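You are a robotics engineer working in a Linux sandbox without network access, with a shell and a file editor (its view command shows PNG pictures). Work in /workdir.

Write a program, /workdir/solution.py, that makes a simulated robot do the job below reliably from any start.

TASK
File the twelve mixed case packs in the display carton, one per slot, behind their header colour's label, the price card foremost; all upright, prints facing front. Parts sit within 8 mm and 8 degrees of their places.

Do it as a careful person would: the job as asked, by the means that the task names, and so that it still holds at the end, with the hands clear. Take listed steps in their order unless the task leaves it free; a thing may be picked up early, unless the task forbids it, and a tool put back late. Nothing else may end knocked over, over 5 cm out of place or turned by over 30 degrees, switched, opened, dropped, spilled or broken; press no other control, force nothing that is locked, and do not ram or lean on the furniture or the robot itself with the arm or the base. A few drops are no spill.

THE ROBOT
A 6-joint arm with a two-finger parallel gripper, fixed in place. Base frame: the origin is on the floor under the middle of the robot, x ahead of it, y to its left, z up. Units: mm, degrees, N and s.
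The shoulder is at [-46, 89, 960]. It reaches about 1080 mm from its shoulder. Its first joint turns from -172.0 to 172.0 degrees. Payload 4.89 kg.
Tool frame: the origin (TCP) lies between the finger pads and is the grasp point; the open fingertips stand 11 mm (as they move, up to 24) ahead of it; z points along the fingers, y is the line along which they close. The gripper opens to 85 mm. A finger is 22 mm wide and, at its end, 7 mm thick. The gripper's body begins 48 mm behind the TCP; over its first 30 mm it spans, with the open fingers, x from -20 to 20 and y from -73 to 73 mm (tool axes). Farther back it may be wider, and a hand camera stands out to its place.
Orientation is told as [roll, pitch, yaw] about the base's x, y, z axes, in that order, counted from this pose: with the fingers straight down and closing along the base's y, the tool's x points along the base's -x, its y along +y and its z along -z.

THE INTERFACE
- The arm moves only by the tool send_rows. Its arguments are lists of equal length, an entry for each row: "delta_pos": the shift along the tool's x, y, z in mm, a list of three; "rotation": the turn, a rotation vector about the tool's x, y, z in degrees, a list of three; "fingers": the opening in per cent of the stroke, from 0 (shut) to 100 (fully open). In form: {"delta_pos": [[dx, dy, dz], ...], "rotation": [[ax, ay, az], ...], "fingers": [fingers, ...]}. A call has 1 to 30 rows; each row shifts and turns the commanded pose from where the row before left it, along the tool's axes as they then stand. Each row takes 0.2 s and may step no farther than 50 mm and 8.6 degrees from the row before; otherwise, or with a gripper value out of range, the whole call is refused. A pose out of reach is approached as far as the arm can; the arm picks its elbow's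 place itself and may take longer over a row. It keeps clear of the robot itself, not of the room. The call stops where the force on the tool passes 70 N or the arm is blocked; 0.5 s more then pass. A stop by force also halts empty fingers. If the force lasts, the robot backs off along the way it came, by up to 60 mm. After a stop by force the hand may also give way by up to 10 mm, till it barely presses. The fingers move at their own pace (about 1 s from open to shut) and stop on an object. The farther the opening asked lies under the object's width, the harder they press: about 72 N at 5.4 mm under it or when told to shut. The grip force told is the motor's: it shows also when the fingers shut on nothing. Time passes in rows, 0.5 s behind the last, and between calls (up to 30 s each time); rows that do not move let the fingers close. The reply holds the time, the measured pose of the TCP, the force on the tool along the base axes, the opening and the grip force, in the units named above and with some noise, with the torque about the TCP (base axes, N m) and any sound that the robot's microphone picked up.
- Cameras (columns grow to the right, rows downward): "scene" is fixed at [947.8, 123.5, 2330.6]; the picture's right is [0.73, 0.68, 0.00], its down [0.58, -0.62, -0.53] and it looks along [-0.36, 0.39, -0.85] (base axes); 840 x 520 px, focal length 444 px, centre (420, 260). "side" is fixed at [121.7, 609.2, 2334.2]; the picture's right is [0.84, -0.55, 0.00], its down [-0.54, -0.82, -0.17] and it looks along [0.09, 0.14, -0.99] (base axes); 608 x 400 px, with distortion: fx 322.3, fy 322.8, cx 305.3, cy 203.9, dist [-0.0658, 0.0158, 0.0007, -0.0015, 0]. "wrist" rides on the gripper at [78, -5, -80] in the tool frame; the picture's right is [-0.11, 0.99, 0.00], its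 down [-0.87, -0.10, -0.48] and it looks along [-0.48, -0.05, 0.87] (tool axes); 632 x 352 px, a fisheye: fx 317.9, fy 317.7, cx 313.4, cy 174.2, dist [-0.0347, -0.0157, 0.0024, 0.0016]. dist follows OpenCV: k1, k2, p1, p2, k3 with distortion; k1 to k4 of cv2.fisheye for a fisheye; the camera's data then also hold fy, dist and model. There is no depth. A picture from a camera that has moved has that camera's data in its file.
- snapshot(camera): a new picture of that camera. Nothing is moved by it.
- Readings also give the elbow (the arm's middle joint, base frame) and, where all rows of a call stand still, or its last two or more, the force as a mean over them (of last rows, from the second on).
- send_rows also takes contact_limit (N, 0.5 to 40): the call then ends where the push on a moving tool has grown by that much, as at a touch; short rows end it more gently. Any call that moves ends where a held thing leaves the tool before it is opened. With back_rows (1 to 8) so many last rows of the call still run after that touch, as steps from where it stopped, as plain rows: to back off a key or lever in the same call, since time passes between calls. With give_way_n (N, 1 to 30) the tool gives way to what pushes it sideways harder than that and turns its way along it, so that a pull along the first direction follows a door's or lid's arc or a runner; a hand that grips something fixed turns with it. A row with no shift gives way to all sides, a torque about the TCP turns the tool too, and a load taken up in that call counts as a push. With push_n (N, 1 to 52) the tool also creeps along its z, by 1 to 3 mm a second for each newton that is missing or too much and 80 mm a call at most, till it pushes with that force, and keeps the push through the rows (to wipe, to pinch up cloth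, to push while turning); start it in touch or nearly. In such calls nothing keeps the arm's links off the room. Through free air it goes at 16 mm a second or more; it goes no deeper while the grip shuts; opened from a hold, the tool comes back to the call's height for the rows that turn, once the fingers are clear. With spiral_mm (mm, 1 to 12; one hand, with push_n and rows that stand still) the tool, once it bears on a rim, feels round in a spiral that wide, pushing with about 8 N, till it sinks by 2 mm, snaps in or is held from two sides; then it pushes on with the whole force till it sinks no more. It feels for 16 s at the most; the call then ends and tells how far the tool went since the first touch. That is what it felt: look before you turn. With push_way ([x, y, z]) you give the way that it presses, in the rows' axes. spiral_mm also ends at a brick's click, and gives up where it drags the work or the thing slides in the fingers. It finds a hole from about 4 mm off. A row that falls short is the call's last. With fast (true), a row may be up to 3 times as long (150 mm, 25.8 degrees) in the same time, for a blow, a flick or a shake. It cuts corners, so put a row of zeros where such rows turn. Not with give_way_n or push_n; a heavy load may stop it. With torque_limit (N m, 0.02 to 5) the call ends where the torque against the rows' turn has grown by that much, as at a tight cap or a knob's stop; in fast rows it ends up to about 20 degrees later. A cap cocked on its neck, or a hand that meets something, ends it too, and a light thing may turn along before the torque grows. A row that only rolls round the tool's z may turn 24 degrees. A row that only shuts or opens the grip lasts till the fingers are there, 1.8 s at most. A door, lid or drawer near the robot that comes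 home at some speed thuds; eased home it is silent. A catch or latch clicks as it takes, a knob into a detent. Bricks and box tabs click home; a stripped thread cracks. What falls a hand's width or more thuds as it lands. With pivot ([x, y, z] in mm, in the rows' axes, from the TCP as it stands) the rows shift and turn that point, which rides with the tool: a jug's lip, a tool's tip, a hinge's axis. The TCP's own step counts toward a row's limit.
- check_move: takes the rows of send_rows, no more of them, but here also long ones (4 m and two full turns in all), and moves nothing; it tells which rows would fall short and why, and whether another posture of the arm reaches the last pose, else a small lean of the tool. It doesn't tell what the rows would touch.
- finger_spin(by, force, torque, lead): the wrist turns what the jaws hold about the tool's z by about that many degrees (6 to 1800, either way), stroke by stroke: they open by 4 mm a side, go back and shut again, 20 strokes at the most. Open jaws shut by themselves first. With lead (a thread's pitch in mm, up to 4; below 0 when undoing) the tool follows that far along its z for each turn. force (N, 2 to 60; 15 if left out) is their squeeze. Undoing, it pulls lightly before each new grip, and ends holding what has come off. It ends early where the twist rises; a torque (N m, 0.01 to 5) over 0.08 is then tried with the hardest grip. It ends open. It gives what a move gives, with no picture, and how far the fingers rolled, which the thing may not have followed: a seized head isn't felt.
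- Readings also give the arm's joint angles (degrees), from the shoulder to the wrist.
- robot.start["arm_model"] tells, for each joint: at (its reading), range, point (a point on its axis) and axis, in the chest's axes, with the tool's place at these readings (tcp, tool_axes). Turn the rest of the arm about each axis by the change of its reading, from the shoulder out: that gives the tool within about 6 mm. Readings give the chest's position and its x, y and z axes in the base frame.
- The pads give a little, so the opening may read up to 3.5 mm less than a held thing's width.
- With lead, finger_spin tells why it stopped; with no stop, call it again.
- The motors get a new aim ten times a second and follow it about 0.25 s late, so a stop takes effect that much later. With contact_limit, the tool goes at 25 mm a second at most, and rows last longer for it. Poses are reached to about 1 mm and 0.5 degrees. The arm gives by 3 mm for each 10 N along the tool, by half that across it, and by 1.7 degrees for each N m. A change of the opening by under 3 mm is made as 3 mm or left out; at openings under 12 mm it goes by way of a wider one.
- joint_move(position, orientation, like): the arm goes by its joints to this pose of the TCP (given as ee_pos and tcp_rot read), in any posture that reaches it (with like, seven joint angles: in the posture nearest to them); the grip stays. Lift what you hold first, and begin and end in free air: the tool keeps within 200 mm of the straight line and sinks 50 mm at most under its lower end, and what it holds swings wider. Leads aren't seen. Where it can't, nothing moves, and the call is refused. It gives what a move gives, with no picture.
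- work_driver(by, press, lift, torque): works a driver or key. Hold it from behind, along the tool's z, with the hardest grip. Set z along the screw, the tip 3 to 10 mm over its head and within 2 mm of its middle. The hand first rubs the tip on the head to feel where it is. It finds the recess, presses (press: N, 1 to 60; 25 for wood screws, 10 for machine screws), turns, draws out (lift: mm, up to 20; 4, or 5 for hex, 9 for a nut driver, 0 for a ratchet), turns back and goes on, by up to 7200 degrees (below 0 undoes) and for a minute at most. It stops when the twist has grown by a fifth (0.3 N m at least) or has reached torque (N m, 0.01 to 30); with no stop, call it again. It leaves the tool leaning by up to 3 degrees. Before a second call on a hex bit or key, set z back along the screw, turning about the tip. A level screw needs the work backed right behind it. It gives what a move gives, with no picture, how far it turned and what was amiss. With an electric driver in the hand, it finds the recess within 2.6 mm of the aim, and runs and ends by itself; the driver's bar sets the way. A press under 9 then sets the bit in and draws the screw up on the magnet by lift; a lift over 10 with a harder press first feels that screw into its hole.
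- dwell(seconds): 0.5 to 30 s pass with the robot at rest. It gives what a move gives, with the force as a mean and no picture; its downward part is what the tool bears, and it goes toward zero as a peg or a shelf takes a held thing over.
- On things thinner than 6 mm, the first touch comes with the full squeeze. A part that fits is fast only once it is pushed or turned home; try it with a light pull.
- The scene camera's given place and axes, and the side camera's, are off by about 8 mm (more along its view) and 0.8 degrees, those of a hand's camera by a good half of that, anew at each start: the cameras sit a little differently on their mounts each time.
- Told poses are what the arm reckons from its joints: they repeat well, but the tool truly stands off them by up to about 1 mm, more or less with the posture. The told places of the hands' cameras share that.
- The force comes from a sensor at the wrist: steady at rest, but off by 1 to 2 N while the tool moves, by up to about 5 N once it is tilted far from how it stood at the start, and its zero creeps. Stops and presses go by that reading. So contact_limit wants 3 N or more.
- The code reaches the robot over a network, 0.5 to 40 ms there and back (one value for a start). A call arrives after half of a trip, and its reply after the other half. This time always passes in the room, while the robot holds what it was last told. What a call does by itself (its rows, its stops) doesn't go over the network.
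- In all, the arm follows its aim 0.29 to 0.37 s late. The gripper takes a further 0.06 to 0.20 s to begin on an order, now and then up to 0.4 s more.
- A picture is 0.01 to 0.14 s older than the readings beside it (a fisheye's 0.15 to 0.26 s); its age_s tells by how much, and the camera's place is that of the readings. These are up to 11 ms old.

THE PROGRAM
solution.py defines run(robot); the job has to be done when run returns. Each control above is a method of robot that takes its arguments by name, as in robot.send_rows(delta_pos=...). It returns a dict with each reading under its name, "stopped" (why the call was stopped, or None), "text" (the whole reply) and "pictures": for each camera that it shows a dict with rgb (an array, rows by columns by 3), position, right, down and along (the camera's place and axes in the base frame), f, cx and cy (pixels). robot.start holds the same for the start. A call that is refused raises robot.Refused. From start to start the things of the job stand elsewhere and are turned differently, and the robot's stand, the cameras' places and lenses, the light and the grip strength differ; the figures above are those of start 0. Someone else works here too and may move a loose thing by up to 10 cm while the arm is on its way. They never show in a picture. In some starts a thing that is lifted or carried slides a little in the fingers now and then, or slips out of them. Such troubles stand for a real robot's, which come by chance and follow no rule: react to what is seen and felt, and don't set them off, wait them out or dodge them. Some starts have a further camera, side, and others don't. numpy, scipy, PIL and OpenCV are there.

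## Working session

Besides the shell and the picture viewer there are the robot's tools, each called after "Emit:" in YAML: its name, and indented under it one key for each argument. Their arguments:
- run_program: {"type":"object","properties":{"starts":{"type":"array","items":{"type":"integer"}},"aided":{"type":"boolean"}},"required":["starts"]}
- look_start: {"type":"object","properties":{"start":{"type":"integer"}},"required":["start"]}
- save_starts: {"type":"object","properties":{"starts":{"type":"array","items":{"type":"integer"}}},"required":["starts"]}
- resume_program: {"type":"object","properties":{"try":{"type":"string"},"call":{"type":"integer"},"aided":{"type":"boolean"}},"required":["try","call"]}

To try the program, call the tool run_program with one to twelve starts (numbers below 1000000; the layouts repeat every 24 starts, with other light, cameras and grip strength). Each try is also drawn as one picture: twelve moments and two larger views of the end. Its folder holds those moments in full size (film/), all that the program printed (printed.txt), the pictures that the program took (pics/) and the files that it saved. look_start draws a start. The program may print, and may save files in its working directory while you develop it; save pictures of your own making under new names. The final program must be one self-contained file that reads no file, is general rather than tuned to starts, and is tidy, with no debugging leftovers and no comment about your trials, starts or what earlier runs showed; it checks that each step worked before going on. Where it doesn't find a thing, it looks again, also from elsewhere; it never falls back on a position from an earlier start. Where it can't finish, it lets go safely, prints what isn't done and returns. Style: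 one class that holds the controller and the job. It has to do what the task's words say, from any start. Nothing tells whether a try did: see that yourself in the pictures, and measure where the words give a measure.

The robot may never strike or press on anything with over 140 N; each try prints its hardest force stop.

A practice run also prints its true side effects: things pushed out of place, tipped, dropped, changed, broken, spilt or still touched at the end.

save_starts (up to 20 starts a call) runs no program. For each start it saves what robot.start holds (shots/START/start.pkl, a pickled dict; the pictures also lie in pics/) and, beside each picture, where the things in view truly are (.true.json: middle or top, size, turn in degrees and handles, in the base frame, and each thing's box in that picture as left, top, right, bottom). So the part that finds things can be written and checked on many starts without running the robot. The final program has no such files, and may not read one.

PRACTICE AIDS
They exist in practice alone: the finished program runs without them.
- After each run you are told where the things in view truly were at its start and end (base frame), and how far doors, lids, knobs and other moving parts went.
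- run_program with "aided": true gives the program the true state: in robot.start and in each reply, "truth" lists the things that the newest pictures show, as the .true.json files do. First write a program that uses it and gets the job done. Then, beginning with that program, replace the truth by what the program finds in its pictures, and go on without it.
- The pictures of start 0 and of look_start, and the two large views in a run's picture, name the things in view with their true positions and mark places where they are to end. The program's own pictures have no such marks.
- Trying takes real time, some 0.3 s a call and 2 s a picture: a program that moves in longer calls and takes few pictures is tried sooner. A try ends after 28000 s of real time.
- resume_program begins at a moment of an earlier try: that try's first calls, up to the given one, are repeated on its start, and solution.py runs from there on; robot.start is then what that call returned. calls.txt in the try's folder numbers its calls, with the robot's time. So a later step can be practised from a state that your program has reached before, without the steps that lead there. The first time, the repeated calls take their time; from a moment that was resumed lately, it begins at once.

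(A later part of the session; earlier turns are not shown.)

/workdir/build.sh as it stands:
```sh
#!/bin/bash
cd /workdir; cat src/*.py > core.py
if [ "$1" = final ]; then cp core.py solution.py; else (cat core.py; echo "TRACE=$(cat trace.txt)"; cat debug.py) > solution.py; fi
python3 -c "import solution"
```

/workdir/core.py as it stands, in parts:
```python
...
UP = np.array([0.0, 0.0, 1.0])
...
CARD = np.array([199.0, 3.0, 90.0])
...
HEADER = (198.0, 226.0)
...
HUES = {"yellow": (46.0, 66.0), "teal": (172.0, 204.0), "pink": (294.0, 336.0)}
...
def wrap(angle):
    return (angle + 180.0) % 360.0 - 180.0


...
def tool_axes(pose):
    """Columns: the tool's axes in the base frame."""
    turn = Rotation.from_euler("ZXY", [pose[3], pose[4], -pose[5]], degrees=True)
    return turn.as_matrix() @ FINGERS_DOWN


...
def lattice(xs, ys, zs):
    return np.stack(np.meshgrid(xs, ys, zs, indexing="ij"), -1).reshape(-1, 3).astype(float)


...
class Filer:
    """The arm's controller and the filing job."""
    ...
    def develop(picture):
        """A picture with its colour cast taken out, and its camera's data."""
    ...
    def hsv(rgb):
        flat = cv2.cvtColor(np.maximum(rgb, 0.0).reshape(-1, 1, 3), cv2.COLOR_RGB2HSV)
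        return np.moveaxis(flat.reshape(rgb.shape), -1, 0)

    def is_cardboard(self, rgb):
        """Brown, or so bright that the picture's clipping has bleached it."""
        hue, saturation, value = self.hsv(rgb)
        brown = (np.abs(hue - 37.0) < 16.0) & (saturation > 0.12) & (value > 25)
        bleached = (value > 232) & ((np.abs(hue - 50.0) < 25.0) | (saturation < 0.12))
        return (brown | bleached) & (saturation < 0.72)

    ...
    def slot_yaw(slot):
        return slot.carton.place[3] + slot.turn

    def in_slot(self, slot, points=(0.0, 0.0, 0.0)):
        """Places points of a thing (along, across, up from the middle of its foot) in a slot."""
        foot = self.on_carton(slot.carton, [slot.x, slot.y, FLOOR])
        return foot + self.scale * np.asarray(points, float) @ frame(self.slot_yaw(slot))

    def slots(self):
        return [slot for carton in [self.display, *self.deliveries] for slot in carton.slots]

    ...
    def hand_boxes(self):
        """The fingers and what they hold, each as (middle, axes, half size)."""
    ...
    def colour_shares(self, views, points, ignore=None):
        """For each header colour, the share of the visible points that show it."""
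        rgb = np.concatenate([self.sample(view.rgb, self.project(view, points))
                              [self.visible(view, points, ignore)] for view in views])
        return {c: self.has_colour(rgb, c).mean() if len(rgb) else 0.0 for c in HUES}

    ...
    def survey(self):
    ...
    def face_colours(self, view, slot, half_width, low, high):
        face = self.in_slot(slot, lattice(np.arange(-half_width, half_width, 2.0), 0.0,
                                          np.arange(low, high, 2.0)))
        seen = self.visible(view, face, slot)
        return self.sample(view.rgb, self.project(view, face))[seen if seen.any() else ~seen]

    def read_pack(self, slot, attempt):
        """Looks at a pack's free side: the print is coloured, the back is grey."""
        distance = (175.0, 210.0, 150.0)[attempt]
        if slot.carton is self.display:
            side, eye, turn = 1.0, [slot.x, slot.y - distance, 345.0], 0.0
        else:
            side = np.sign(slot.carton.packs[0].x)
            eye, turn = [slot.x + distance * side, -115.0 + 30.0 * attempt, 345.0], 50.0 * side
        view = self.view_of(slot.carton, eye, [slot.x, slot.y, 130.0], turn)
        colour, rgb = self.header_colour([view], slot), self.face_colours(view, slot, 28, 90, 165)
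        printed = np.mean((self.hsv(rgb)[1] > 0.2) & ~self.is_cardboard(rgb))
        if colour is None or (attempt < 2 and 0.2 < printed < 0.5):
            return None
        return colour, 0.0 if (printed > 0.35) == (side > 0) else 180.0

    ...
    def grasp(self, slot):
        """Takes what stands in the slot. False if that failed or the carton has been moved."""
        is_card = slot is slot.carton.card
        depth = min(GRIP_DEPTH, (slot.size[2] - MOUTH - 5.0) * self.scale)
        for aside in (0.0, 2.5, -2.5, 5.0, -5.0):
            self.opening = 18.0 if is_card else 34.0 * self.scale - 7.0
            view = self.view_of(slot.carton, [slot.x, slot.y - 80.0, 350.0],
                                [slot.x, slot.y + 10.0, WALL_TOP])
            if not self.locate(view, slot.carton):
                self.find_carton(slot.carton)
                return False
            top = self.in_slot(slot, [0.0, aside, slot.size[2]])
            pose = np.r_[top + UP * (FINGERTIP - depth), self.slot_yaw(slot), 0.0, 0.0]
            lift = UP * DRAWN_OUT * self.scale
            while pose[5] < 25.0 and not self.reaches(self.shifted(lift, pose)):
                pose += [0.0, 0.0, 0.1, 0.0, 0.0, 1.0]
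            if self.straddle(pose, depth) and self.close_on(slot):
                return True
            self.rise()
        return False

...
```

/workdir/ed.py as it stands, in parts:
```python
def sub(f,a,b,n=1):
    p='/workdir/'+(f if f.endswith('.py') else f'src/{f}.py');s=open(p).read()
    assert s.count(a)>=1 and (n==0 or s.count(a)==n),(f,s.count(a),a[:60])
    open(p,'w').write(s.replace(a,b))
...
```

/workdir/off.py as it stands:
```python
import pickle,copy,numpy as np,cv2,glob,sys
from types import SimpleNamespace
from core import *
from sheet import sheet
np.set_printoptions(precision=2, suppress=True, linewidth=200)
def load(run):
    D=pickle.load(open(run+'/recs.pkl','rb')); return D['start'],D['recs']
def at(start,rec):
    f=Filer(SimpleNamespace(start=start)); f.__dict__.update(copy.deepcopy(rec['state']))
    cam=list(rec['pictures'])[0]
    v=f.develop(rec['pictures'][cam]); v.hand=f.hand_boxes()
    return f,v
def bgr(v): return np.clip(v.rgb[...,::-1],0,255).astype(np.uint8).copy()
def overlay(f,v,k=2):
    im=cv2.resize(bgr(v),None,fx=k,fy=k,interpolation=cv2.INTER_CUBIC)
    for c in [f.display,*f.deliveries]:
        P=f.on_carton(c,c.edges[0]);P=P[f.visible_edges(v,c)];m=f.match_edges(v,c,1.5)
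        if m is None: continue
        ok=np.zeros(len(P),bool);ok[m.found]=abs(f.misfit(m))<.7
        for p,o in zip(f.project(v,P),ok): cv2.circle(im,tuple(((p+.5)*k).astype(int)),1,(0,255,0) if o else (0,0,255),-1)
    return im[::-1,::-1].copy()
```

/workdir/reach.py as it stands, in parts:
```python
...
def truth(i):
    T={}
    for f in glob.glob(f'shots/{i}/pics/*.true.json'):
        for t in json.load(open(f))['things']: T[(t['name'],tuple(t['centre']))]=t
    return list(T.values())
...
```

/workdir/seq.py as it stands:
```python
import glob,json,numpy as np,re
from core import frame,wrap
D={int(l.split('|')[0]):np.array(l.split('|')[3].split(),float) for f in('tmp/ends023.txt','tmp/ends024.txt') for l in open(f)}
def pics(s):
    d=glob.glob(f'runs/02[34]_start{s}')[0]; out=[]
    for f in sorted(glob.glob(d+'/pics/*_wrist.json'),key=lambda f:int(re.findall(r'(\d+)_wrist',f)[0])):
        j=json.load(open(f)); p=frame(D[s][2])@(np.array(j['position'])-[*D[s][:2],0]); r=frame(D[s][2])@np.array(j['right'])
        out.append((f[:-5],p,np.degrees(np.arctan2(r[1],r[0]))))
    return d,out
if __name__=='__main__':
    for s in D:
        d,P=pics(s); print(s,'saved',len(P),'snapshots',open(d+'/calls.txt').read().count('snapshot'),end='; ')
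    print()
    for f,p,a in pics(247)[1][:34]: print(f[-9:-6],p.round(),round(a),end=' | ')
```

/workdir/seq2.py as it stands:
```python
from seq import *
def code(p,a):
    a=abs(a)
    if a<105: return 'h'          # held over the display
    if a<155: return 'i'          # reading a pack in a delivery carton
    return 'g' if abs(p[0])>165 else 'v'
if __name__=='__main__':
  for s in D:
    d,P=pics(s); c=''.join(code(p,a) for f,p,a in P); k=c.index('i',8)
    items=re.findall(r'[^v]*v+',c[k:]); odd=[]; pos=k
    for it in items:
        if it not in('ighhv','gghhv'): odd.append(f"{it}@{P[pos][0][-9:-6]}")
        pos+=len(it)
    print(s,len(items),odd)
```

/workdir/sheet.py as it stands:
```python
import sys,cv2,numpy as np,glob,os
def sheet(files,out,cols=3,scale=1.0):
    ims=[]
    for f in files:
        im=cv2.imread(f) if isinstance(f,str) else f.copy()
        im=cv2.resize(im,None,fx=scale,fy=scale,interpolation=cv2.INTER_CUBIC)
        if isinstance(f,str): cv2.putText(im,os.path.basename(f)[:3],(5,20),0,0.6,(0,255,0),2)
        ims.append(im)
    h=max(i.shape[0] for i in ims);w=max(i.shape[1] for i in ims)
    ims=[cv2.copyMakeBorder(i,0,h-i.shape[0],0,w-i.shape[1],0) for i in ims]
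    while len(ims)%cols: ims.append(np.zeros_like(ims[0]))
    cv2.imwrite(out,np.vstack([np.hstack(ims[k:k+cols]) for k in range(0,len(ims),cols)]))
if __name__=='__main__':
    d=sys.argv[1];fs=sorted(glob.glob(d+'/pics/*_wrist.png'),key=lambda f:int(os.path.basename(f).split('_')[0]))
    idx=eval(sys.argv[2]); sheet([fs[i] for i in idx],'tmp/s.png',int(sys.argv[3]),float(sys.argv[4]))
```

View /workdir/tmp/a.png

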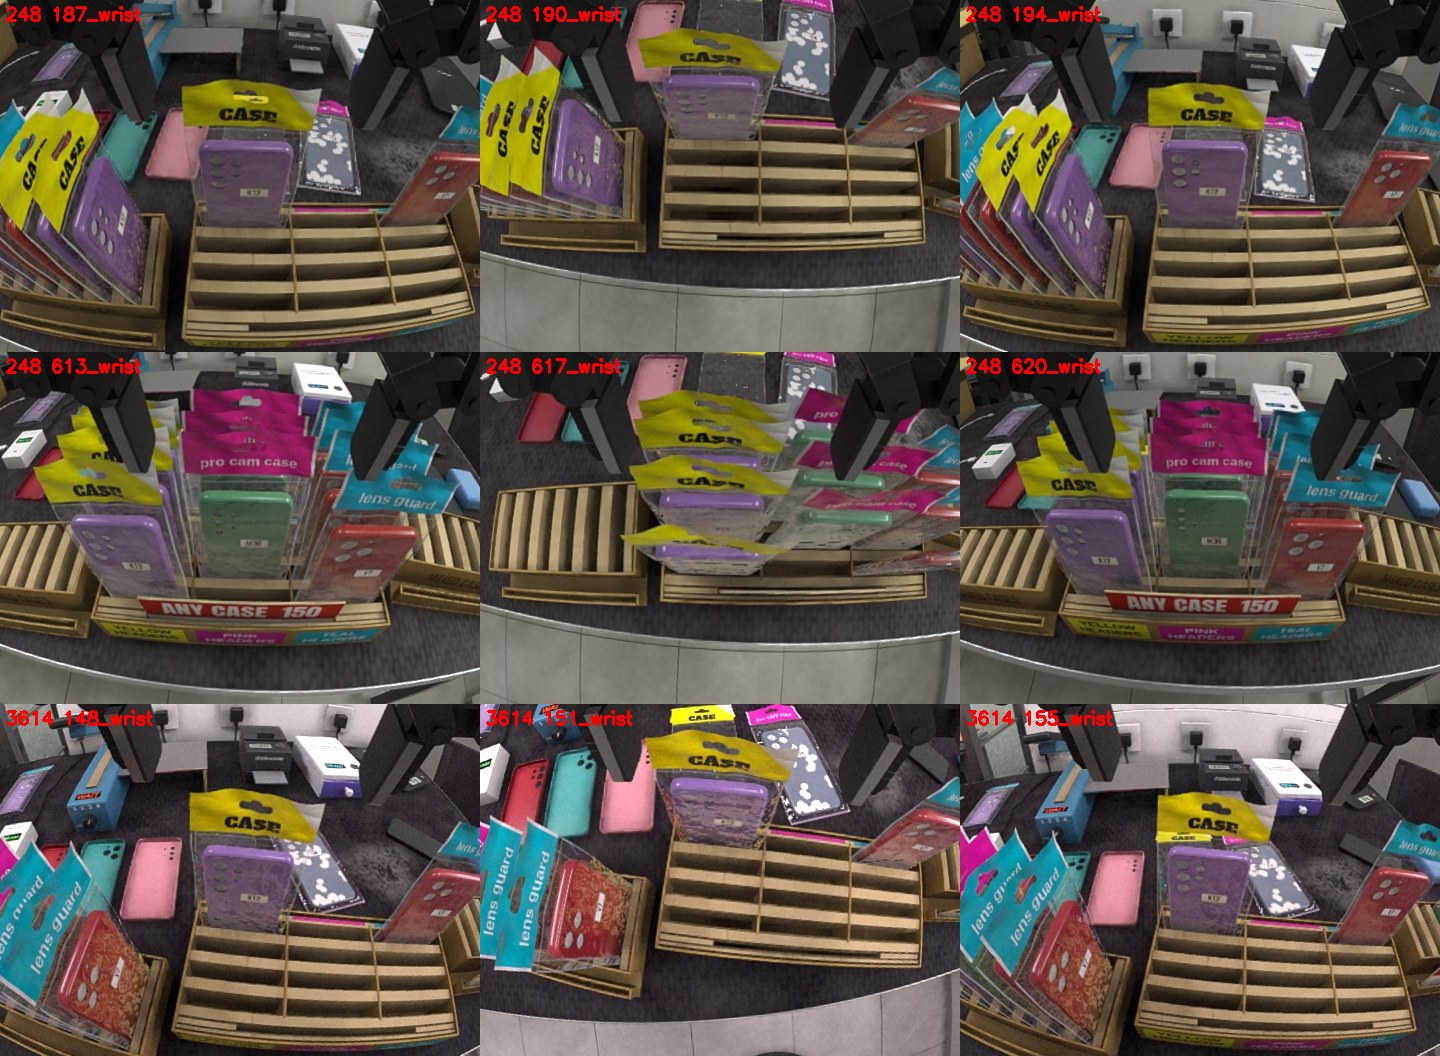

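View /workdir/tmp/b.png

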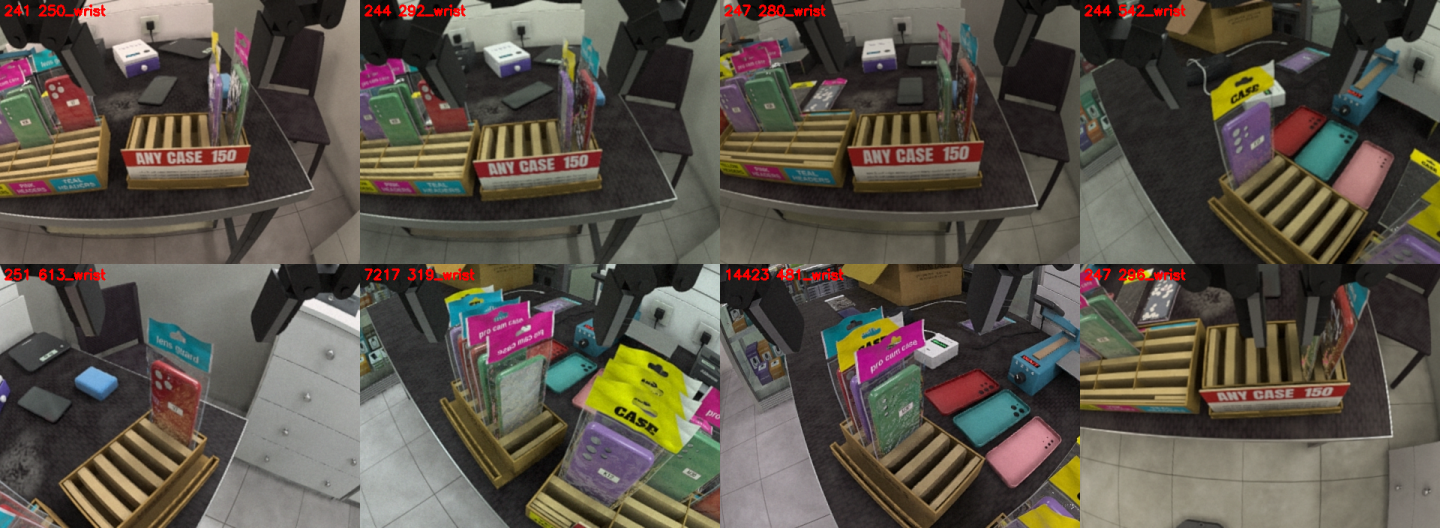

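Emit:
save_starts:
  starts: [240,241,242,243,244,245,246,247,248,249,250,251]

```text
shots/240: start.pkl, pics/000_scene.true.json, pics/000_wrist.true.json, pics/000_side.true.json
shots/241: start.pkl, pics/000_scene.true.json, pics/000_wrist.true.json, pics/000_side.true.json
shots/242: start.pkl, pics/000_scene.true.json, pics/000_wrist.true.json, pics/000_side.true.json
shots/243: start.pkl, pics/000_scene.true.json, pics/000_wrist.true.json, pics/000_side.true.json
shots/244: start.pkl, pics/000_scene.true.json, pics/000_wrist.true.json, pics/000_side.true.json
shots/245: start.pkl, pics/000_scene.true.json, pics/000_wrist.true.json, pics/000_side.true.json
shots/246: start.pkl, pics/000_scene.true.json, pics/000_wrist.true.json, pics/000_side.true.json
shots/247: start.pkl, pics/000_scene.true.json, pics/000_wrist.true.json, pics/000_side.true.json
shots/248: start.pkl, pics/000_scene.true.json, pics/000_wrist.true.json, pics/000_side.true.json
shots/249: start.pkl, pics/000_scene.true.json, pics/000_wrist.true.json, pics/000_side.true.json
shots/250: start.pkl, pics/000_scene.true.json, pics/000_wrist.true.json, pics/000_side.true.json
shots/251: start.pkl, pics/000_scene.true.json, pics/000_wrist.true.json, pics/000_side.true.json
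```

Emit:
save_starts:
  starts: [1212,2413,3614,4815,6016,7217,8418,9619,10820,12021,13222,14423]

```text
shots/1212: start.pkl, pics/000_scene.true.json, pics/000_wrist.true.json, pics/000_side.true.json
shots/2413: start.pkl, pics/000_scene.true.json, pics/000_wrist.true.json, pics/000_side.true.json
shots/3614: start.pkl, pics/000_scene.true.json, pics/000_wrist.true.json, pics/000_side.true.json
shots/4815: start.pkl, pics/000_scene.true.json, pics/000_wrist.true.json, pics/000_side.true.json
shots/6016: start.pkl, pics/000_scene.true.json, pics/000_wrist.true.json, pics/000_side.true.json
shots/7217: start.pkl, pics/000_scene.true.json, pics/000_wrist.true.json, pics/000_side.true.json
shots/8418: start.pkl, pics/000_scene.true.json, pics/000_wrist.true.json, pics/000_side.true.json
shots/9619: start.pkl, pics/000_scene.true.json, pics/000_wrist.true.json, pics/000_side.true.json
shots/10820: start.pkl, pics/000_scene.true.json, pics/000_wrist.true.json, pics/000_side.true.json
shots/12021: start.pkl, pics/000_scene.true.json, pics/000_wrist.true.json, pics/000_side.true.json
shots/13222: start.pkl, pics/000_scene.true.json, pics/000_wrist.true.json, pics/000_side.true.json
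shots/14423: start.pkl, pics/000_scene.true.json, pics/000_wrist.true.json, pics/000_side.true.json
```

```bash
cd /workdir && cp solution.py good_v1.py && cp -r src src_v1 && cat mkexp.py ed.py; cat x2.py | head -30; cat runs/023_start247/pics/280_wrist.json | head -c 600
```

```text
"""mkexp.py RUN PIC EXPFILE : solution.py = core+debug+state of that picture+experiment(d)"""
import sys,pickle,base64,subprocess,zlib
subprocess.run('./build.sh')
D=pickle.load(open(f'runs/{sys.argv[1]}/recs.pkl','rb')); rec=D['recs'][int(sys.argv[2])]
st=dict(D['start']); st['pictures']={'wrist':{k:v for k,v in st['pictures']['wrist'].items() if k!='rgb'}}
blob=base64.b64encode(zlib.compress(pickle.dumps((st,rec['state'])))).decode()
open('solution.py','a').write(f'''
import base64,zlib
ST,STATE=pickle.loads(zlib.decompress(base64.b64decode("{blob}")))
{open(sys.argv[3]).read()}
def run(robot):
    class Q:
        start=ST
        def __getattr__(s,n): return getattr(robot,n)
    d=Dbg(Q()); d.__dict__.update(STATE); d.display.edges=display_edges()
    for c in d.deliveries: c.edges=delivery_edges()
    v=''
    try: experiment(d); v=verdict(d)
    except Exception: v=traceback.format_exc(); d.say(v); v=v[-200:]
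    print(v,d.flags[:12])
    pickle.dump(dict(start=ST,recs=d.recs),open('recs.pkl','wb'))
''')
print('resume at call',rec['call'],rec['tag'])
def sub(f,a,b,n=1):
    p='/workdir/'+(f if f.endswith('.py') else f'src/{f}.py');s=open(p).read()
    assert s.count(a)>=1 and (n==0 or s.count(a)==n),(f,s.count(a),a[:60])
    open(p,'w').write(s.replace(a,b))
def func(f,name,new):
    import re
    p=f'/workdir/src/{f}.py';s=open(p).read()
    m=re.search(r'^( *)def '+name+r'\(',s,re.M);ind=m.group(1)
    e=re.search(r'^'+ind+r'(def |@|# ---|class )',s[m.end():],re.M)
    end=m.end()+e.start() if e else len(s)
    open(p,'w').write(s[:m.start()]+(new.strip('\n')+('\n\n' if ind else '\n\n\n') if new else '')+s[end:])
def experiment(d):
    d.reading=d.robot.dwell(seconds=.5); d.pose=pose_of(d.reading,d.pose[3])
    slot=min(d.display.slots,key=lambda s:np.linalg.norm(d.in_slot(s)-d.held_foot())); turn=180*round((d.pose[3]-d.slot_yaw(slot))/180)
    f0=d.held.foot.copy()
    for e in (0,3,-3,6,-7):
        d.held.foot=f0+e*d.held.axes[0]; d.say('OFFSET',e)
        print(e,d.insert(slot,turn))
        d.move(d.shifted(UP*(HOVER-d.foot_height())*d.scale),step=10)
{"position": [586.7, 8.6, 1106.8], "right": [-0.7287, 0.6821, 0.0616], "down": [0.4866, 0.4524, 0.7473], "along": [0.4819, 0.5746, -0.6616], "f": 293.1, "cx": 309.5, "cy": 176.0, "fy": 292.9, "dist": [0.0058, -0.0173, 0.0023, 0.0018], "model": "fisheye", "age_s": 0.253}
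```

```bash
cd /workdir && cat > replay.py <<'EOF'
"""Re-reads every pack picture of the unaided runs offline; saves the face samples with the truth."""
import pickle,cv2,sys
from multiprocessing import Pool
from seq2 import *
from core import *
def load(f):
    j={k:(np.array(v) if isinstance(v,list) else v) for k,v in json.load(open(f+'.json')).items()}; j['rgb']=cv2.imread(f+'.png')[...,::-1]; return j
class R(Filer):
    def move(s,*p,**k):
        if p: s.pose=p[-1]
        return True
    def look(s):
        s.k+=1; v=s.develop(load(s.P[s.k][0])); v.hand=s.hand_boxes(); return v
def one(st):
    start=pickle.load(open(f'shots/{st}/start.pkl','rb')); f=R(SimpleNamespace(start=start)); f.P=pics(st)[1]; f.k=0
    T=json.load(open(f'shots/{st}/pics/000_scene.true.json')); T=T if isinstance(T,list) else T['things']
    f.survey(); out=[]
    for s in f.slots(): s.full=False
    cands=[]
    for slot in f.slots():
        if slot.size is CARD: continue
        for att in range(3):
            class X(Exception): pass
            def stop(): raise X
            f.look=stop
            try: f.read_pack(slot,att)
            except X: cands.append((f.pose[:3]+tool_axes(f.pose)@f.eye,f.pose.copy(),slot,att))
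    for name,p,a in f.P[f.k+1:]:
        pic=load(name); c=min(cands,key=lambda c:np.linalg.norm(c[0]-pic['position'])+3*c[3])
        if np.linalg.norm(c[0]-pic['position'])>5 or code(p,a)=='h': continue
        _,f.pose,slot,att=c; v=f.develop(pic); v.hand=f.hand_boxes()
        if slot.carton is f.display: front=True
        else:
            t=min([t for t in T if 'topped' in t['name']],key=lambda t:np.linalg.norm(np.array(t['centre'])-f.in_slot(slot,UP*117)))
            front=(abs(wrap(t['yaw']-f.slot_yaw(slot)))<90)==(np.sign(slot.carton.packs[0].x)>0)
        header=lattice(np.arange(-42.0,43.0,3.0),0.0,np.arange(*HEADER,2.0))
        out.append(dict(name=name,disp=slot.carton is f.display,front=bool(front),att=att,shares=f.colour_shares([v],f.in_slot(slot,header),slot),rgb=f.face_colours(v,slot,28,90,165)))
    return out
if __name__=='__main__':
    O=sum(Pool(4).map(one,list(D)),[]); pickle.dump(O,open('tmp/faces.pkl','wb')); print(len(O))
EOF
OMP_NUM_THREADS=1 python3 replay.py && cat > faces.py <<'EOF'
import pickle,numpy as np
from core import *
f=Filer.__new__(Filer); O=pickle.load(open('tmp/faces.pkl','rb'))
for o in O: o['col']=max(o['shares'],key=o['shares'].get)
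for c in HUES:
    S=sorted(o['shares'][c] for o in O if o['col']==c); print(c,'header share lowest',np.round(S[:4],2),'second max',round(max(sorted(o['shares'].values())[1] for o in O if o['col']==c),2))
for th in (0.12,0.14,0.16,0.18,0.2):
    print('sat >',th,end=': ')
    for c in HUES:
        for fr in (True,False):
            V=sorted(np.mean((f.hsv(o['rgb'])[1]>th)&~f.is_cardboard(o['rgb'])) for o in O if o['col']==c and o['front']==fr)
            print(c[0],'front' if fr else 'back',np.round(V[:3] if fr else V[-2:],2),end=' ')
    print()
print(sum(not o['front'] for o in O),'backs')
EOF
python3 faces.py
```

```text
589
yellow header share lowest [0.4  0.48 0.69 0.71] second max 0.03
teal header share lowest [0.62 0.64 0.64 0.65] second max 0.06
pink header share lowest [0.28 0.66 0.66 0.67] second max 0.05
sat > 0.12: y front [0.8  0.81 0.81] y back [0.1  0.13] t front [0.84 0.85 0.85] t back [0.09 0.1 ] p front [0.87 0.87 0.87] p back [0.08 0.08] 
sat > 0.14: y front [0.79 0.79 0.79] y back [0.1  0.12] t front [0.84 0.84 0.84] t back [0.09 0.09] p front [0.83 0.85 0.85] p back [0.08 0.08] 
sat > 0.16: y front [0.73 0.74 0.74] y back [0.09 0.11] t front [0.83 0.83 0.83] t back [0.08 0.08] p front [0.71 0.79 0.82] p back [0.08 0.08] 
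sat > 0.18: y front [0.61 0.61 0.65] y back [0.08 0.1 ] t front [0.82 0.82 0.83] t back [0.08 0.08] p front [0.6  0.72 0.73] p back [0.07 0.08] 
sat > 0.2: y front [0.4  0.44 0.52] y back [0.08 0.09] t front [0.81 0.82 0.82] t back [0.08 0.08] p front [0.36 0.45 0.62] p back [0.06 0.07] 
42 backs
```

```bash
cd /workdir && cat > solution.py <<'EOF'
def run(robot):
    r=robot.snapshot(camera='wrist')
    for t in r['truth']:
        if 'price' in t['name'] or 'delivery' in t['name']: print({k:t[k] for k in ('name','centre','yaw','tilt','size')})
EOF
```

```text
(no output)
```

Emit:
resume_program:
  try: "023_start247"
  call: 283
  aided: true

```text
start 247: the program ran to its end; ended at 542 s after 1 calls; force stops 0; side effects: price card is still touched; picture: runs/027_start247/film.png
truly, at the start (base frame, mm): yellow-topped case pack middle [822.0, 232.0, 890.0], turned -134.0 degrees; teal-topped case pack middle [412.0, 672.0, 890.0], turned 43.0 degrees; pink-topped case pack middle [769.0, 283.0, 890.0], turned -134.0 degrees; pink-topped case pack middle [742.0, 309.0, 890.0], turned -134.0 degrees; yellow-topped case pack middle [361.0, 726.0, 890.0], turned 43.0 degrees; teal-topped case pack middle [437.0, 646.0, 890.0], turned 43.0 degrees; pink-topped case pack middle [849.0, 206.0, 890.0], turned -134.0 degrees; yellow-topped case pack middle [387.0, 699.0, 890.0], turned 43.0 degrees; teal-topped case pack middle [311.0, 779.0, 890.0], turned 43.0 degrees; yellow-topped case pack middle [796.0, 257.0, 890.0], turned -134.0 degrees; teal-topped case pack middle [876.0, 181.0, 890.0], turned -134.0 degrees; pink-topped case pack middle [336.0, 753.0, 890.0], turned 43.0 degrees; price card middle [749.0, 177.0, 812.0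], turned -44.0 degrees; display carton middle [585.0, 467.0, 789.0], turned -46.0 degrees; delivery carton middle [798.0, 228.0, 789.0], turned -44.0 degrees
truly, at the end (base frame, mm): yellow-topped case pack middle [522.0, 568.0, 890.0], turned -47.0 degrees; teal-topped case pack middle [412.0, 672.0, 890.0], turned 43.0 degrees; pink-topped case pack middle [603.0, 485.0, 890.0], turned -46.0 degrees; pink-topped case pack middle [631.0, 512.0, 890.0], turned -47.0 degrees; yellow-topped case pack middle [361.0, 726.0, 890.0], turned 43.0 degrees; teal-topped case pack middle [437.0, 646.0, 890.0], turned 43.0 degrees; pink-topped case pack middle [849.0, 206.0, 890.0], turned -134.0 degrees; yellow-topped case pack middle [387.0, 699.0, 890.0], turned 43.0 degrees; teal-topped case pack middle [311.0, 779.0, 890.0], turned 43.0 degrees; yellow-topped case pack middle [551.0, 596.0, 890.0], turned -47.0 degrees; teal-topped case pack middle [875.0, 181.0, 890.0], turned -134.0 degrees; pink-topped case pack middle [336.0, 753.0, 890.0], turned 43.0 degrees; price card middle [750.0, 179.0, 881.0], turned -44.0 degrees; delivery carton middle [798.0, 228.0, 789.0], turned -44.0 degrees; sponge middle [1055.0, 293.0, 774.0]; display carton middle [585.0, 467.0, 789.0], turned -46.0 degrees
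{'name': 'price card', 'centre': [750.0, 179.0, 881.0], 'yaw': -44.0, 'tilt': 3, 'size': [216.0, 3.0, 97.0]}
{'name': 'delivery carton', 'centre': [798.0, 228.0, 789.0], 'yaw': -44.0, 'tilt': 0, 'size': [238.0, 160.0, 62.0]}
```

```bash
cd /workdir && cp good_v1.py solution.py && md5sum solution.py && sed -n 250,300p runs/023_start247/calls.txt | tr '\n' ';'
```

```text
8aa46d8d79543396dd751f61a7c7dd15  solution.py
250 465.2 s send_rows;251 466.2 s send_rows;252 468.0 s send_rows;253 471.4 s send_rows;254 472.4 s dwell;255 472.5 s snapshot;256 476.1 s send_rows;257 484.0 s send_rows;258 485.2 s send_rows;259 486.4 s send_rows;260 487.6 s send_rows;261 489.8 s send_rows;262 490.9 s send_rows;263 492.0 s send_rows;264 493.8 s send_rows;265 497.2 s send_rows;266 498.2 s dwell;267 498.2 s snapshot;268 501.8 s send_rows;269 509.8 s send_rows;270 512.0 s send_rows;271 513.2 s send_rows;272 514.3 s send_rows;273 516.1 s send_rows;274 519.5 s send_rows;275 520.5 s dwell;276 520.5 s snapshot;277 524.1 s send_rows;278 532.0 s send_rows;279 534.4 s send_rows;280 535.6 s send_rows;281 539.0 s send_rows;282 540.8 s send_rows;283 542.4 s send_rows;284 546.8 s send_rows;285 547.8 s dwell;286 547.8 s snapshot;287 551.1 s send_rows;288 552.1 s dwell;289 552.2 s snapshot;290 553.9 s send_rows;291 557.0 s send_rows;292 558.8 s send_rows;293 563.1 s send_rows;294 564.9 s send_rows;295 571.5 s send_rows;296 573.2 s send_rows;297 574.4 s send_rows;298 579.3 s send_rows;299 581.1 s send_rows;300 585.7 s send_rows;
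```

```bash
cd /workdir && python3 - <<'EOF'
import pickle
from seq import *
O=pickle.load(open('tmp/faces.pkl','rb'))
for o in O:
    if max(o['shares'].values())<0.6: print(o['name'],o['disp'],o['att'],{k:round(float(v),2) for k,v in o['shares'].items()})
for s,n in((247,283),(241,253),(244,295)):
    d,P=pics(s); C=[l.split()[0] for l in open(d+'/calls.txt') if 'snapshot' in l]
    print(s,[(p[0][-9:-6],c) for p,c in zip(P[1:],C) if abs(int(p[0][-9:-6])-n)<24])
EOF
cat > solution.py <<'EOF'
def run(robot):
    r=robot.snapshot(camera='wrist')
    for t in r['truth']:
        if 'price' in t['name']: print(t)
EOF
```

```text
runs/023_start248/pics/194_wrist True 0 {'yellow': 0.4, 'teal': 0.0, 'pink': 0.0}
runs/023_start248/pics/620_wrist True 0 {'yellow': 0.0, 'teal': 0.0, 'pink': 0.28}
runs/024_start3614/pics/155_wrist True 0 {'yellow': 0.48, 'teal': 0.0, 'pink': 0.02}
247 [('260', '221'), ('264', '225'), ('280', '240'), ('283', '243'), ('287', '246'), ('296', '255')]
241 [('230', '194'), ('233', '197'), ('236', '200'), ('250', '212'), ('253', '215'), ('256', '218'), ('267', '228'), ('270', '231')]
244 [('274', '234'), ('279', '238'), ('292', '250'), ('295', '253'), ('299', '257'), ('310', '267'), ('313', '270')]
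```

Emit:
resume_program:
  try: "023_start247"
  call: 246
  aided: true

```text
start 247: the program ran to its end; ended at 450 s after 1 calls; force stops 0; side effects: none; picture: runs/028_start247/film.png
truly, at the start (base frame, mm): yellow-topped case pack middle [822.0, 232.0, 890.0], turned -134.0 degrees; teal-topped case pack middle [412.0, 672.0, 890.0], turned 43.0 degrees; pink-topped case pack middle [769.0, 283.0, 890.0], turned -134.0 degrees; pink-topped case pack middle [742.0, 309.0, 890.0], turned -134.0 degrees; yellow-topped case pack middle [361.0, 726.0, 890.0], turned 43.0 degrees; teal-topped case pack middle [437.0, 646.0, 890.0], turned 43.0 degrees; pink-topped case pack middle [849.0, 206.0, 890.0], turned -134.0 degrees; yellow-topped case pack middle [387.0, 699.0, 890.0], turned 43.0 degrees; teal-topped case pack middle [311.0, 779.0, 890.0], turned 43.0 degrees; yellow-topped case pack middle [796.0, 257.0, 890.0], turned -134.0 degrees; teal-topped case pack middle [876.0, 181.0, 890.0], turned -134.0 degrees; pink-topped case pack middle [336.0, 753.0, 890.0], turned 43.0 degrees; price card middle [749.0, 177.0, 812.0], turned -44.0 degrees; display carton middle [585.0, 467.0, 789.0], turned -46.0 degrees; delivery carton middle [798.0, 228.0, 789.0], turned -44.0 degrees
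truly, at the end (base frame, mm): yellow-topped case pack middle [522.0, 568.0, 890.0], turned -47.0 degrees; teal-topped case pack middle [412.0, 672.0, 890.0], turned 43.0 degrees; pink-topped case pack middle [603.0, 485.0, 890.0], turned -46.0 degrees; pink-topped case pack middle [631.0, 512.0, 890.0], turned -47.0 degrees; yellow-topped case pack middle [361.0, 726.0, 890.0], turned 43.0 degrees; teal-topped case pack middle [437.0, 646.0, 890.0], turned 43.0 degrees; pink-topped case pack middle [849.0, 206.0, 890.0], turned -134.0 degrees; yellow-topped case pack middle [387.0, 699.0, 890.0], turned 43.0 degrees; teal-topped case pack middle [311.0, 779.0, 890.0], turned 43.0 degrees; yellow-topped case pack middle [551.0, 596.0, 890.0], turned -47.0 degrees; teal-topped case pack middle [875.0, 181.0, 890.0], turned -134.0 degrees; pink-topped case pack middle [336.0, 753.0, 890.0], turned 43.0 degrees; price card middle [751.0, 181.0, 812.0], turned -44.0 degrees; delivery carton middle [798.0, 228.0, 789.0], turned -44.0 degrees; display carton middle [585.0, 467.0, 789.0], turned -46.0 degrees; sponge middle [1055.0, 293.0, 774.0]
{'name': 'price card', 'centre': [751.0, 181.0, 812.0], 'size': [216.0, 3.0, 97.0], 'yaw': -44.0, 'tilt': 7, 'foot_top_z': [763.0, 860.0]}
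```

Emit:
resume_program:
  try: "023_start241"
  call: 218
  aided: true

```text
start 241: the program ran to its end; ended at 407 s after 1 calls; force stops 0; side effects: none; picture: runs/029_start241/film.png
truly, at the start (base frame, mm): yellow-topped case pack middle [273.0, 850.0, 863.0], turned 49.0 degrees; teal-topped case pack middle [248.0, 872.0, 863.0], turned 49.0 degrees; pink-topped case pack middle [222.0, 894.0, 863.0], turned 49.0 degrees; pink-topped case pack middle [758.0, 394.0, 863.0], turned -137.0 degrees; yellow-topped case pack middle [781.0, 370.0, 863.0], turned -137.0 degrees; teal-topped case pack middle [349.0, 786.0, 863.0], turned 49.0 degrees; pink-topped case pack middle [692.0, 464.0, 863.0], turned -137.0 degrees; yellow-topped case pack middle [711.0, 444.0, 863.0], turned -137.0 degrees; teal-topped case pack middle [301.0, 826.0, 863.0], turned 50.0 degrees; yellow-topped case pack middle [322.0, 808.0, 863.0], turned 49.0 degrees; teal-topped case pack middle [738.0, 416.0, 863.0], turned -137.0 degrees; pink-topped case pack middle [807.0, 343.0, 863.0], turned -137.0 degrees; price card middle [688.0, 349.0, 793.0], turned -47.0 degrees; display carton middle [494.0, 608.0, 772.0], turned -35.0 degrees; delivery carton middle [735.0, 393.0, 772.0], turned -47.0 degrees
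truly, at the end (base frame, mm): yellow-topped case pack middle [273.0, 850.0, 863.0], turned 49.0 degrees; teal-topped case pack middle [248.0, 872.0, 863.0], turned 49.0 degrees; pink-topped case pack middle [222.0, 894.0, 863.0], turned 49.0 degrees; pink-topped case pack middle [509.0, 628.0, 863.0], turned -35.0 degrees; yellow-topped case pack middle [781.0, 370.0, 863.0], turned -137.0 degrees; teal-topped case pack middle [349.0, 786.0, 863.0], turned 49.0 degrees; pink-topped case pack middle [528.0, 654.0, 863.0], turned -35.0 degrees; yellow-topped case pack middle [440.0, 714.0, 863.0], turned -35.0 degrees; teal-topped case pack middle [301.0, 826.0, 863.0], turned 50.0 degrees; yellow-topped case pack middle [322.0, 808.0, 863.0], turned 49.0 degrees; teal-topped case pack middle [614.0, 594.0, 863.0], turned -35.0 degrees; pink-topped case pack middle [807.0, 343.0, 863.0], turned -137.0 degrees; price card middle [689.0, 352.0, 793.0], turned -47.0 degrees; delivery carton middle [735.0, 393.0, 772.0], turned -47.0 degrees; display carton middle [494.0, 608.0, 772.0], turned -35.0 degrees; sponge middle [983.0, 488.0, 760.0]
{'name': 'price card', 'centre': [689.0, 352.0, 793.0], 'size': [195.0, 3.0, 88.0], 'yaw': -47.0, 'tilt': 2, 'foot_top_z': [749.0, 837.0]}
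```

```bash
cd /workdir && cp good_v1.py solution.py && md5sum solution.py && sed -n '225,283p' runs/023_start247/calls.txt | cut -d' ' -f1,2,4 | sed 's/send_rows/r/' | tr '\n' ';'; grep -h -B14 "grip .* tilt" runs/022_start20/log.txt | grep -A14 -m1 "XXXX"; awk '/inspect \(0.0, -66.3\) \(.card/{n++} n==2' runs/022_start20/log.txt | head -18 | cut -c1-170
```

```text
8aa46d8d79543396dd751f61a7c7dd15  solution.py
225 412.7 snapshot;226 416.3 r;227 424.2 r;228 425.4 r;229 426.6 r;230 427.8 r;231 430.2 r;232 431.4 r;233 434.8 r;234 436.4 r;235 437.9 r;236 439.3 r;237 440.9 r;238 444.6 r;239 445.7 dwell;240 445.7 snapshot;241 446.7 r;242 447.7 dwell;243 447.7 snapshot;244 449.3 r;245 450.4 dwell;246 450.4 snapshot;247 454.0 r;248 461.9 r;249 464.0 r;250 465.2 r;251 466.2 r;252 468.0 r;253 471.4 r;254 472.4 dwell;255 472.5 snapshot;256 476.1 r;257 484.0 r;258 485.2 r;259 486.4 r;260 487.6 r;261 489.8 r;262 490.9 r;263 492.0 r;264 493.8 r;265 497.2 r;266 498.2 dwell;267 498.2 snapshot;268 501.8 r;269 509.8 r;270 512.0 r;271 513.2 r;272 514.3 r;273 516.1 r;274 519.5 r;275 520.5 dwell;276 520.5 snapshot;277 524.1 r;278 532.0 r;279 534.4 r;280 535.6 r;281 539.0 r;282 540.8 r;283 542.4 r;   -> inspect (0.0, -66.3) ('card', 0.0)
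  #216 mv grasp 394.8 [750.4, 237.7, 1050.7] [-0.2, 7.0, 48.2] [-0.6, -0.2, 0.1] 18.1 
#218 pic 42 file>grasp
   search del 0.73 moved [ 0.2  0.8  0.  -0.1] err [-0.8  1.7 -1.2  0.1] 2nd 0.56
  #219 mv straddle 399.6 [764.8, 249.0, 1050.9] [-0.2, 0.2, -41.9] [-0.3, 0.4, -0.3] 18.1 
  #220 mv straddle 407.5 [764.3, 249.2, 883.3] [0.2, -0.1, -41.8] [-0.5, 0.4, 0.1] 18.1 
  #221 mv straddle 410.0 [764.2, 249.2, 869.7] [0.2, 0.0, -41.8] [-0.4, 0.1, -0.2] 18.1 
  #222 mv set_fingers 411.2 [764.3, 249.2, 869.8] [-0.1, 0.2, -42.2] [-0.6, -0.6, 0.5] 12.8 
  #223 mv straddle 414.7 [764.3, 249.3, 840.1] [0.3, -0.1, -41.7] [-0.7, 0.3, -0.3] 12.8 
  #224 mv set_fingers 416.3 [764.3, 249.3, 840.1] [0.3, -0.1, -41.7] [-0.7, 0.1, -0.3] 3.1 
   grip 3.1 52.5 tilt 0
#225 pic 43 file>grasp>close_on
   held err [0.5 0.1 0.8] tilt 0 yaw 0
   -> grasp [(0.0, -66.3, 'card')] True
  #226 mv carry 417.9 [764.7, 249.5, 909.4] [0.3, -0.1, -41.7] [-0.1, 0.3, -0.4] 3.1 
  #227 mv carry 422.2 [533.0, 462.6, 1133.1] [-0.2, -0.4, -41.7] [0.7, -0.4, -0.5] 3.1 
#229 pic 44 file>transfer>carry
   held err [0.8 0.3 0.9] tilt 1 yaw 0
```

```bash
cd /workdir && python3 - <<'EOF'
import pickle,numpy as np,glob
from off import *
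f=Filer.__new__(Filer); O=pickle.load(open('tmp/faces.pkl','rb'))
med=lambda rgb:np.median(f.hsv(rgb)[1]*~f.is_cardboard(rgb))
print('median saturation: fronts lowest',np.sort([med(o['rgb']) for o in O if o['front']])[:4].round(3),'backs highest',np.sort([med(o['rgb']) for o in O if not o['front']])[-4:].round(3))
from ed import *
sub('f_job','''        printed = np.mean((self.hsv(rgb)[1] > 0.2) & ~self.is_cardboard(rgb))
        if colour is None or (attempt < 2 and 0.2 < printed < 0.5):
            return None
        return colour, 0.0 if (printed > 0.35) == (side > 0) else 180.0''','''        printed = np.mean((self.hsv(rgb)[1] > 0.14) & ~self.is_cardboard(rgb))
        if colour is None or (attempt < 2 and 0.3 < printed < 0.6):
            return None
        return colour, 0.0 if (printed > 0.45) == (side > 0) else 180.0''')
sub('f_job','''        is_card = slot is slot.carton.card
''','')
sub('f_job','self.opening = 18.0 if is_card else 34.0 * self.scale - 7.0','self.opening = 34.0 * self.scale - 7.0')
EOF
./build.sh; diff good_v1.py core.py
```

```text
median saturation: fronts lowest [0.19 0.19 0.19 0.2 ] backs highest [0.06 0.07 0.07 0.08]
620,621c620,621
<         printed = np.mean((self.hsv(rgb)[1] > 0.2) & ~self.is_cardboard(rgb))
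<         if colour is None or (attempt < 2 and 0.2 < printed < 0.5):
---
>         printed = np.mean((self.hsv(rgb)[1] > 0.14) & ~self.is_cardboard(rgb))
>         if colour is None or (attempt < 2 and 0.3 < printed < 0.6):
623c623
<         return colour, 0.0 if (printed > 0.35) == (side > 0) else 180.0
---
>         return colour, 0.0 if (printed > 0.45) == (side > 0) else 180.0
654d653
<         is_card = slot is slot.carton.card
657c656
<             self.opening = 18.0 if is_card else 34.0 * self.scale - 7.0
---
>             self.opening = 34.0 * self.scale - 7.0
```

Emit:
run_program:
  starts: [247,244,241,248]
  aided: true

```text
start 247: the program ran to its end; ended at 1217 s after 642 calls; force stops 0; side effects: none; picture: runs/030_start247/film.png
truly, at the start (base frame, mm): yellow-topped case pack middle [822.0, 232.0, 890.0], turned -134.0 degrees; teal-topped case pack middle [412.0, 672.0, 890.0], turned 43.0 degrees; pink-topped case pack middle [769.0, 283.0, 890.0], turned -134.0 degrees; pink-topped case pack middle [742.0, 309.0, 890.0], turned -134.0 degrees; yellow-topped case pack middle [361.0, 726.0, 890.0], turned 43.0 degrees; teal-topped case pack middle [437.0, 646.0, 890.0], turned 43.0 degrees; pink-topped case pack middle [849.0, 206.0, 890.0], turned -134.0 degrees; yellow-topped case pack middle [387.0, 699.0, 890.0], turned 43.0 degrees; teal-topped case pack middle [311.0, 779.0, 890.0], turned 43.0 degrees; yellow-topped case pack middle [796.0, 257.0, 890.0], turned -134.0 degrees; teal-topped case pack middle [876.0, 181.0, 890.0], turned -134.0 degrees; pink-topped case pack middle [336.0, 753.0, 890.0], turned 43.0 degrees; price card middle [749.0, 177.0, 812.0], turned -44.0 degrees; display carton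 middle [585.0, 467.0, 789.0], turned -46.0 degrees; delivery carton middle [798.0, 228.0, 789.0], turned -44.0 degrees
truly, at the end (base frame, mm): yellow-topped case pack middle [521.0, 569.0, 890.0], turned -47.0 degrees; teal-topped case pack middle [686.0, 403.0, 890.0], turned -46.0 degrees; pink-topped case pack middle [602.0, 486.0, 890.0], turned -46.0 degrees; pink-topped case pack middle [631.0, 513.0, 890.0], turned -46.0 degrees; yellow-topped case pack middle [471.0, 521.0, 890.0], turned -46.0 degrees; teal-topped case pack middle [713.0, 425.0, 890.0], turned -47.0 degrees; pink-topped case pack middle [555.0, 440.0, 890.0], turned -46.0 degrees; yellow-topped case pack middle [496.0, 547.0, 890.0], turned -47.0 degrees; teal-topped case pack middle [660.0, 375.0, 890.0], turned -47.0 degrees; yellow-topped case pack middle [548.0, 595.0, 890.0], turned -46.0 degrees; teal-topped case pack middle [636.0, 356.0, 890.0], turned -46.0 degrees; pink-topped case pack middle [581.0, 464.0, 890.0], turned -46.0 degrees; price card middle [532.0, 418.0, 812.0], turned -47.0 degrees; display carton middle [585.0, 467.0, 789.0], turned -46.0 degrees
Everything is filed.
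VERDICT OK 13 worst 4.9 [] ['text#70', 'LOST#70']

start 244: the program ran to its end; ended at 1129 s after 606 calls; force stops 0; side effects: none; picture: runs/030_start244/film.png
truly, at the start (base frame, mm): yellow-topped case pack middle [496.0, 770.0, 868.0], turned 39.0 degrees; teal-topped case pack middle [517.0, 744.0, 868.0], turned 39.0 degrees; pink-topped case pack middle [535.0, 721.0, 868.0], turned 39.0 degrees; pink-topped case pack middle [560.0, 691.0, 868.0], turned 39.0 degrees; yellow-topped case pack middle [581.0, 664.0, 868.0], turned 39.0 degrees; teal-topped case pack middle [602.0, 638.0, 868.0], turned 39.0 degrees; pink-topped case pack middle [830.0, 282.0, 868.0], turned -140.0 degrees; yellow-topped case pack middle [848.0, 260.0, 868.0], turned -140.0 degrees; teal-topped case pack middle [873.0, 230.0, 868.0], turned -140.0 degrees; yellow-topped case pack middle [917.0, 178.0, 868.0], turned 40.0 degrees; teal-topped case pack middle [939.0, 152.0, 868.0], turned -140.0 degrees; pink-topped case pack middle [895.0, 204.0, 868.0], turned 40.0 degrees; price card middle [818.0, 165.0, 795.0], turned -50.0 degrees; display carton middle [697.0, 446.0, 774.0], turned -51.0 degrees
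truly, at the end (base frame, mm): yellow-topped case pack middle [623.0, 523.0, 868.0], turned -51.0 degrees; teal-topped case pack middle [759.0, 355.0, 868.0], turned -51.0 degrees; pink-topped case pack middle [664.0, 419.0, 868.0], turned -51.0 degrees; pink-topped case pack middle [691.0, 438.0, 868.0], turned -51.0 degrees; yellow-topped case pack middle [646.0, 542.0, 868.0], turned -51.0 degrees; teal-topped case pack middle [786.0, 377.0, 868.0], turned -51.0 degrees; pink-topped case pack middle [739.0, 477.0, 868.0], turned -51.0 degrees; yellow-topped case pack middle [676.0, 566.0, 868.0], turned -52.0 degrees; teal-topped case pack middle [807.0, 392.0, 868.0], turned -51.0 degrees; yellow-topped case pack middle [602.0, 507.0, 868.0], turned -51.0 degrees; teal-topped case pack middle [731.0, 334.0, 868.0], turned -51.0 degrees; pink-topped case pack middle [714.0, 458.0, 868.0], turned -51.0 degrees; price card middle [646.0, 404.0, 795.0], turned -51.0 degrees; display carton middle [698.0, 445.0, 774.0], turned -51.0 degrees; delivery carton middle [869.0, 207.0, 774.0], turned -50.0 degrees
Everything is filed.
VERDICT OK 13 worst 5.0 [] ['h49#89', 'h24#327', 'text#458', 'LOST#458', 'text#561', 'LOST#561']

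start 241: the program ran to its end; ended at 1121 s after 579 calls; force stops 0; side effects: none; picture: runs/030_start241/film.png
truly, at the start (base frame, mm): yellow-topped case pack middle [273.0, 850.0, 863.0], turned 49.0 degrees; teal-topped case pack middle [248.0, 872.0, 863.0], turned 49.0 degrees; pink-topped case pack middle [222.0, 894.0, 863.0], turned 49.0 degrees; pink-topped case pack middle [758.0, 394.0, 863.0], turned -137.0 degrees; yellow-topped case pack middle [781.0, 370.0, 863.0], turned -137.0 degrees; teal-topped case pack middle [349.0, 786.0, 863.0], turned 49.0 degrees; pink-topped case pack middle [692.0, 464.0, 863.0], turned -137.0 degrees; yellow-topped case pack middle [711.0, 444.0, 863.0], turned -137.0 degrees; teal-topped case pack middle [301.0, 826.0, 863.0], turned 50.0 degrees; yellow-topped case pack middle [322.0, 808.0, 863.0], turned 49.0 degrees; teal-topped case pack middle [738.0, 416.0, 863.0], turned -137.0 degrees; pink-topped case pack middle [807.0, 343.0, 863.0], turned -137.0 degrees; price card middle [688.0, 349.0, 793.0], turned -47.0 degrees; display carton middle [494.0, 608.0, 772.0], turned -35.0 degrees; delivery carton middle [735.0, 393.0, 772.0], turned -47.0 degrees
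truly, at the end (base frame, mm): yellow-topped case pack middle [406.0, 664.0, 863.0], turned -35.0 degrees; teal-topped case pack middle [556.0, 511.0, 863.0], turned -35.0 degrees; pink-topped case pack middle [493.0, 603.0, 863.0], turned -35.0 degrees; pink-topped case pack middle [509.0, 629.0, 863.0], turned -35.0 degrees; yellow-topped case pack middle [388.0, 639.0, 863.0], turned -35.0 degrees; teal-topped case pack middle [596.0, 567.0, 863.0], turned -35.0 degrees; pink-topped case pack middle [528.0, 655.0, 863.0], turned -35.0 degrees; yellow-topped case pack middle [441.0, 716.0, 863.0], turned -35.0 degrees; teal-topped case pack middle [575.0, 538.0, 863.0], turned -35.0 degrees; yellow-topped case pack middle [424.0, 690.0, 863.0], turned -35.0 degrees; teal-topped case pack middle [611.0, 591.0, 863.0], turned -35.0 degrees; pink-topped case pack middle [475.0, 578.0, 863.0], turned -35.0 degrees; price card middle [457.0, 555.0, 793.0], turned -35.0 degrees; display carton middle [494.0, 607.0, 772.0], turned -35.0 degrees
Everything is filed.
VERDICT OK 13 worst 5.1 [] ['h49#504', 'locate#555']

start 248: the program ran to its end; ended at 983 s after 527 calls; force stops 0; side effects: none; picture: runs/030_start248/film.png
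truly, at the start (base frame, mm): yellow-topped case pack middle [263.0, 780.0, 879.0], turned 54.0 degrees; teal-topped case pack middle [317.0, 740.0, 879.0], turned 54.0 degrees; pink-topped case pack middle [816.0, 392.0, 879.0], turned -142.0 degrees; pink-topped case pack middle [879.0, 312.0, 879.0], turned -142.0 degrees; yellow-topped case pack middle [345.0, 720.0, 879.0], turned 54.0 degrees; teal-topped case pack middle [774.0, 445.0, 879.0], turned -142.0 degrees; pink-topped case pack middle [836.0, 366.0, 879.0], turned -142.0 degrees; yellow-topped case pack middle [371.0, 701.0, 879.0], turned 54.0 degrees; teal-topped case pack middle [235.0, 800.0, 879.0], turned 54.0 degrees; yellow-topped case pack middle [794.0, 419.0, 879.0], turned -142.0 degrees; teal-topped case pack middle [289.0, 760.0, 879.0], turned 54.0 degrees; pink-topped case pack middle [857.0, 340.0, 879.0], turned -142.0 degrees; price card middle [758.0, 330.0, 808.0], turned -52.0 degrees
truly, at the end (base frame, mm): yellow-topped case pack middle [435.0, 593.0, 880.0], turned -39.0 degrees; teal-topped case pack middle [641.0, 506.0, 879.0], turned -39.0 degrees; pink-topped case pack middle [582.0, 605.0, 879.0], turned -39.0 degrees; pink-topped case pack middle [522.0, 529.0, 879.0], turned -39.0 degrees; yellow-topped case pack middle [454.0, 618.0, 880.0], turned -39.0 degrees; teal-topped case pack middle [666.0, 533.0, 880.0], turned -39.0 degrees; pink-topped case pack middle [562.0, 578.0, 880.0], turned -39.0 degrees; yellow-topped case pack middle [474.0, 642.0, 879.0], turned -39.0 degrees; teal-topped case pack middle [604.0, 457.0, 880.0], turned -39.0 degrees; yellow-topped case pack middle [499.0, 671.0, 879.0], turned -39.0 degrees; teal-topped case pack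 middle [622.0, 481.0, 879.0], turned -39.0 degrees; pink-topped case pack middle [540.0, 552.0, 880.0], turned -39.0 degrees; price card middle [504.0, 507.0, 808.0], turned -39.0 degrees; display carton middle [545.0, 558.0, 786.0], turned -39.0 degrees
Everything is filed.
VERDICT OK 13 worst 4.6 [] []
```

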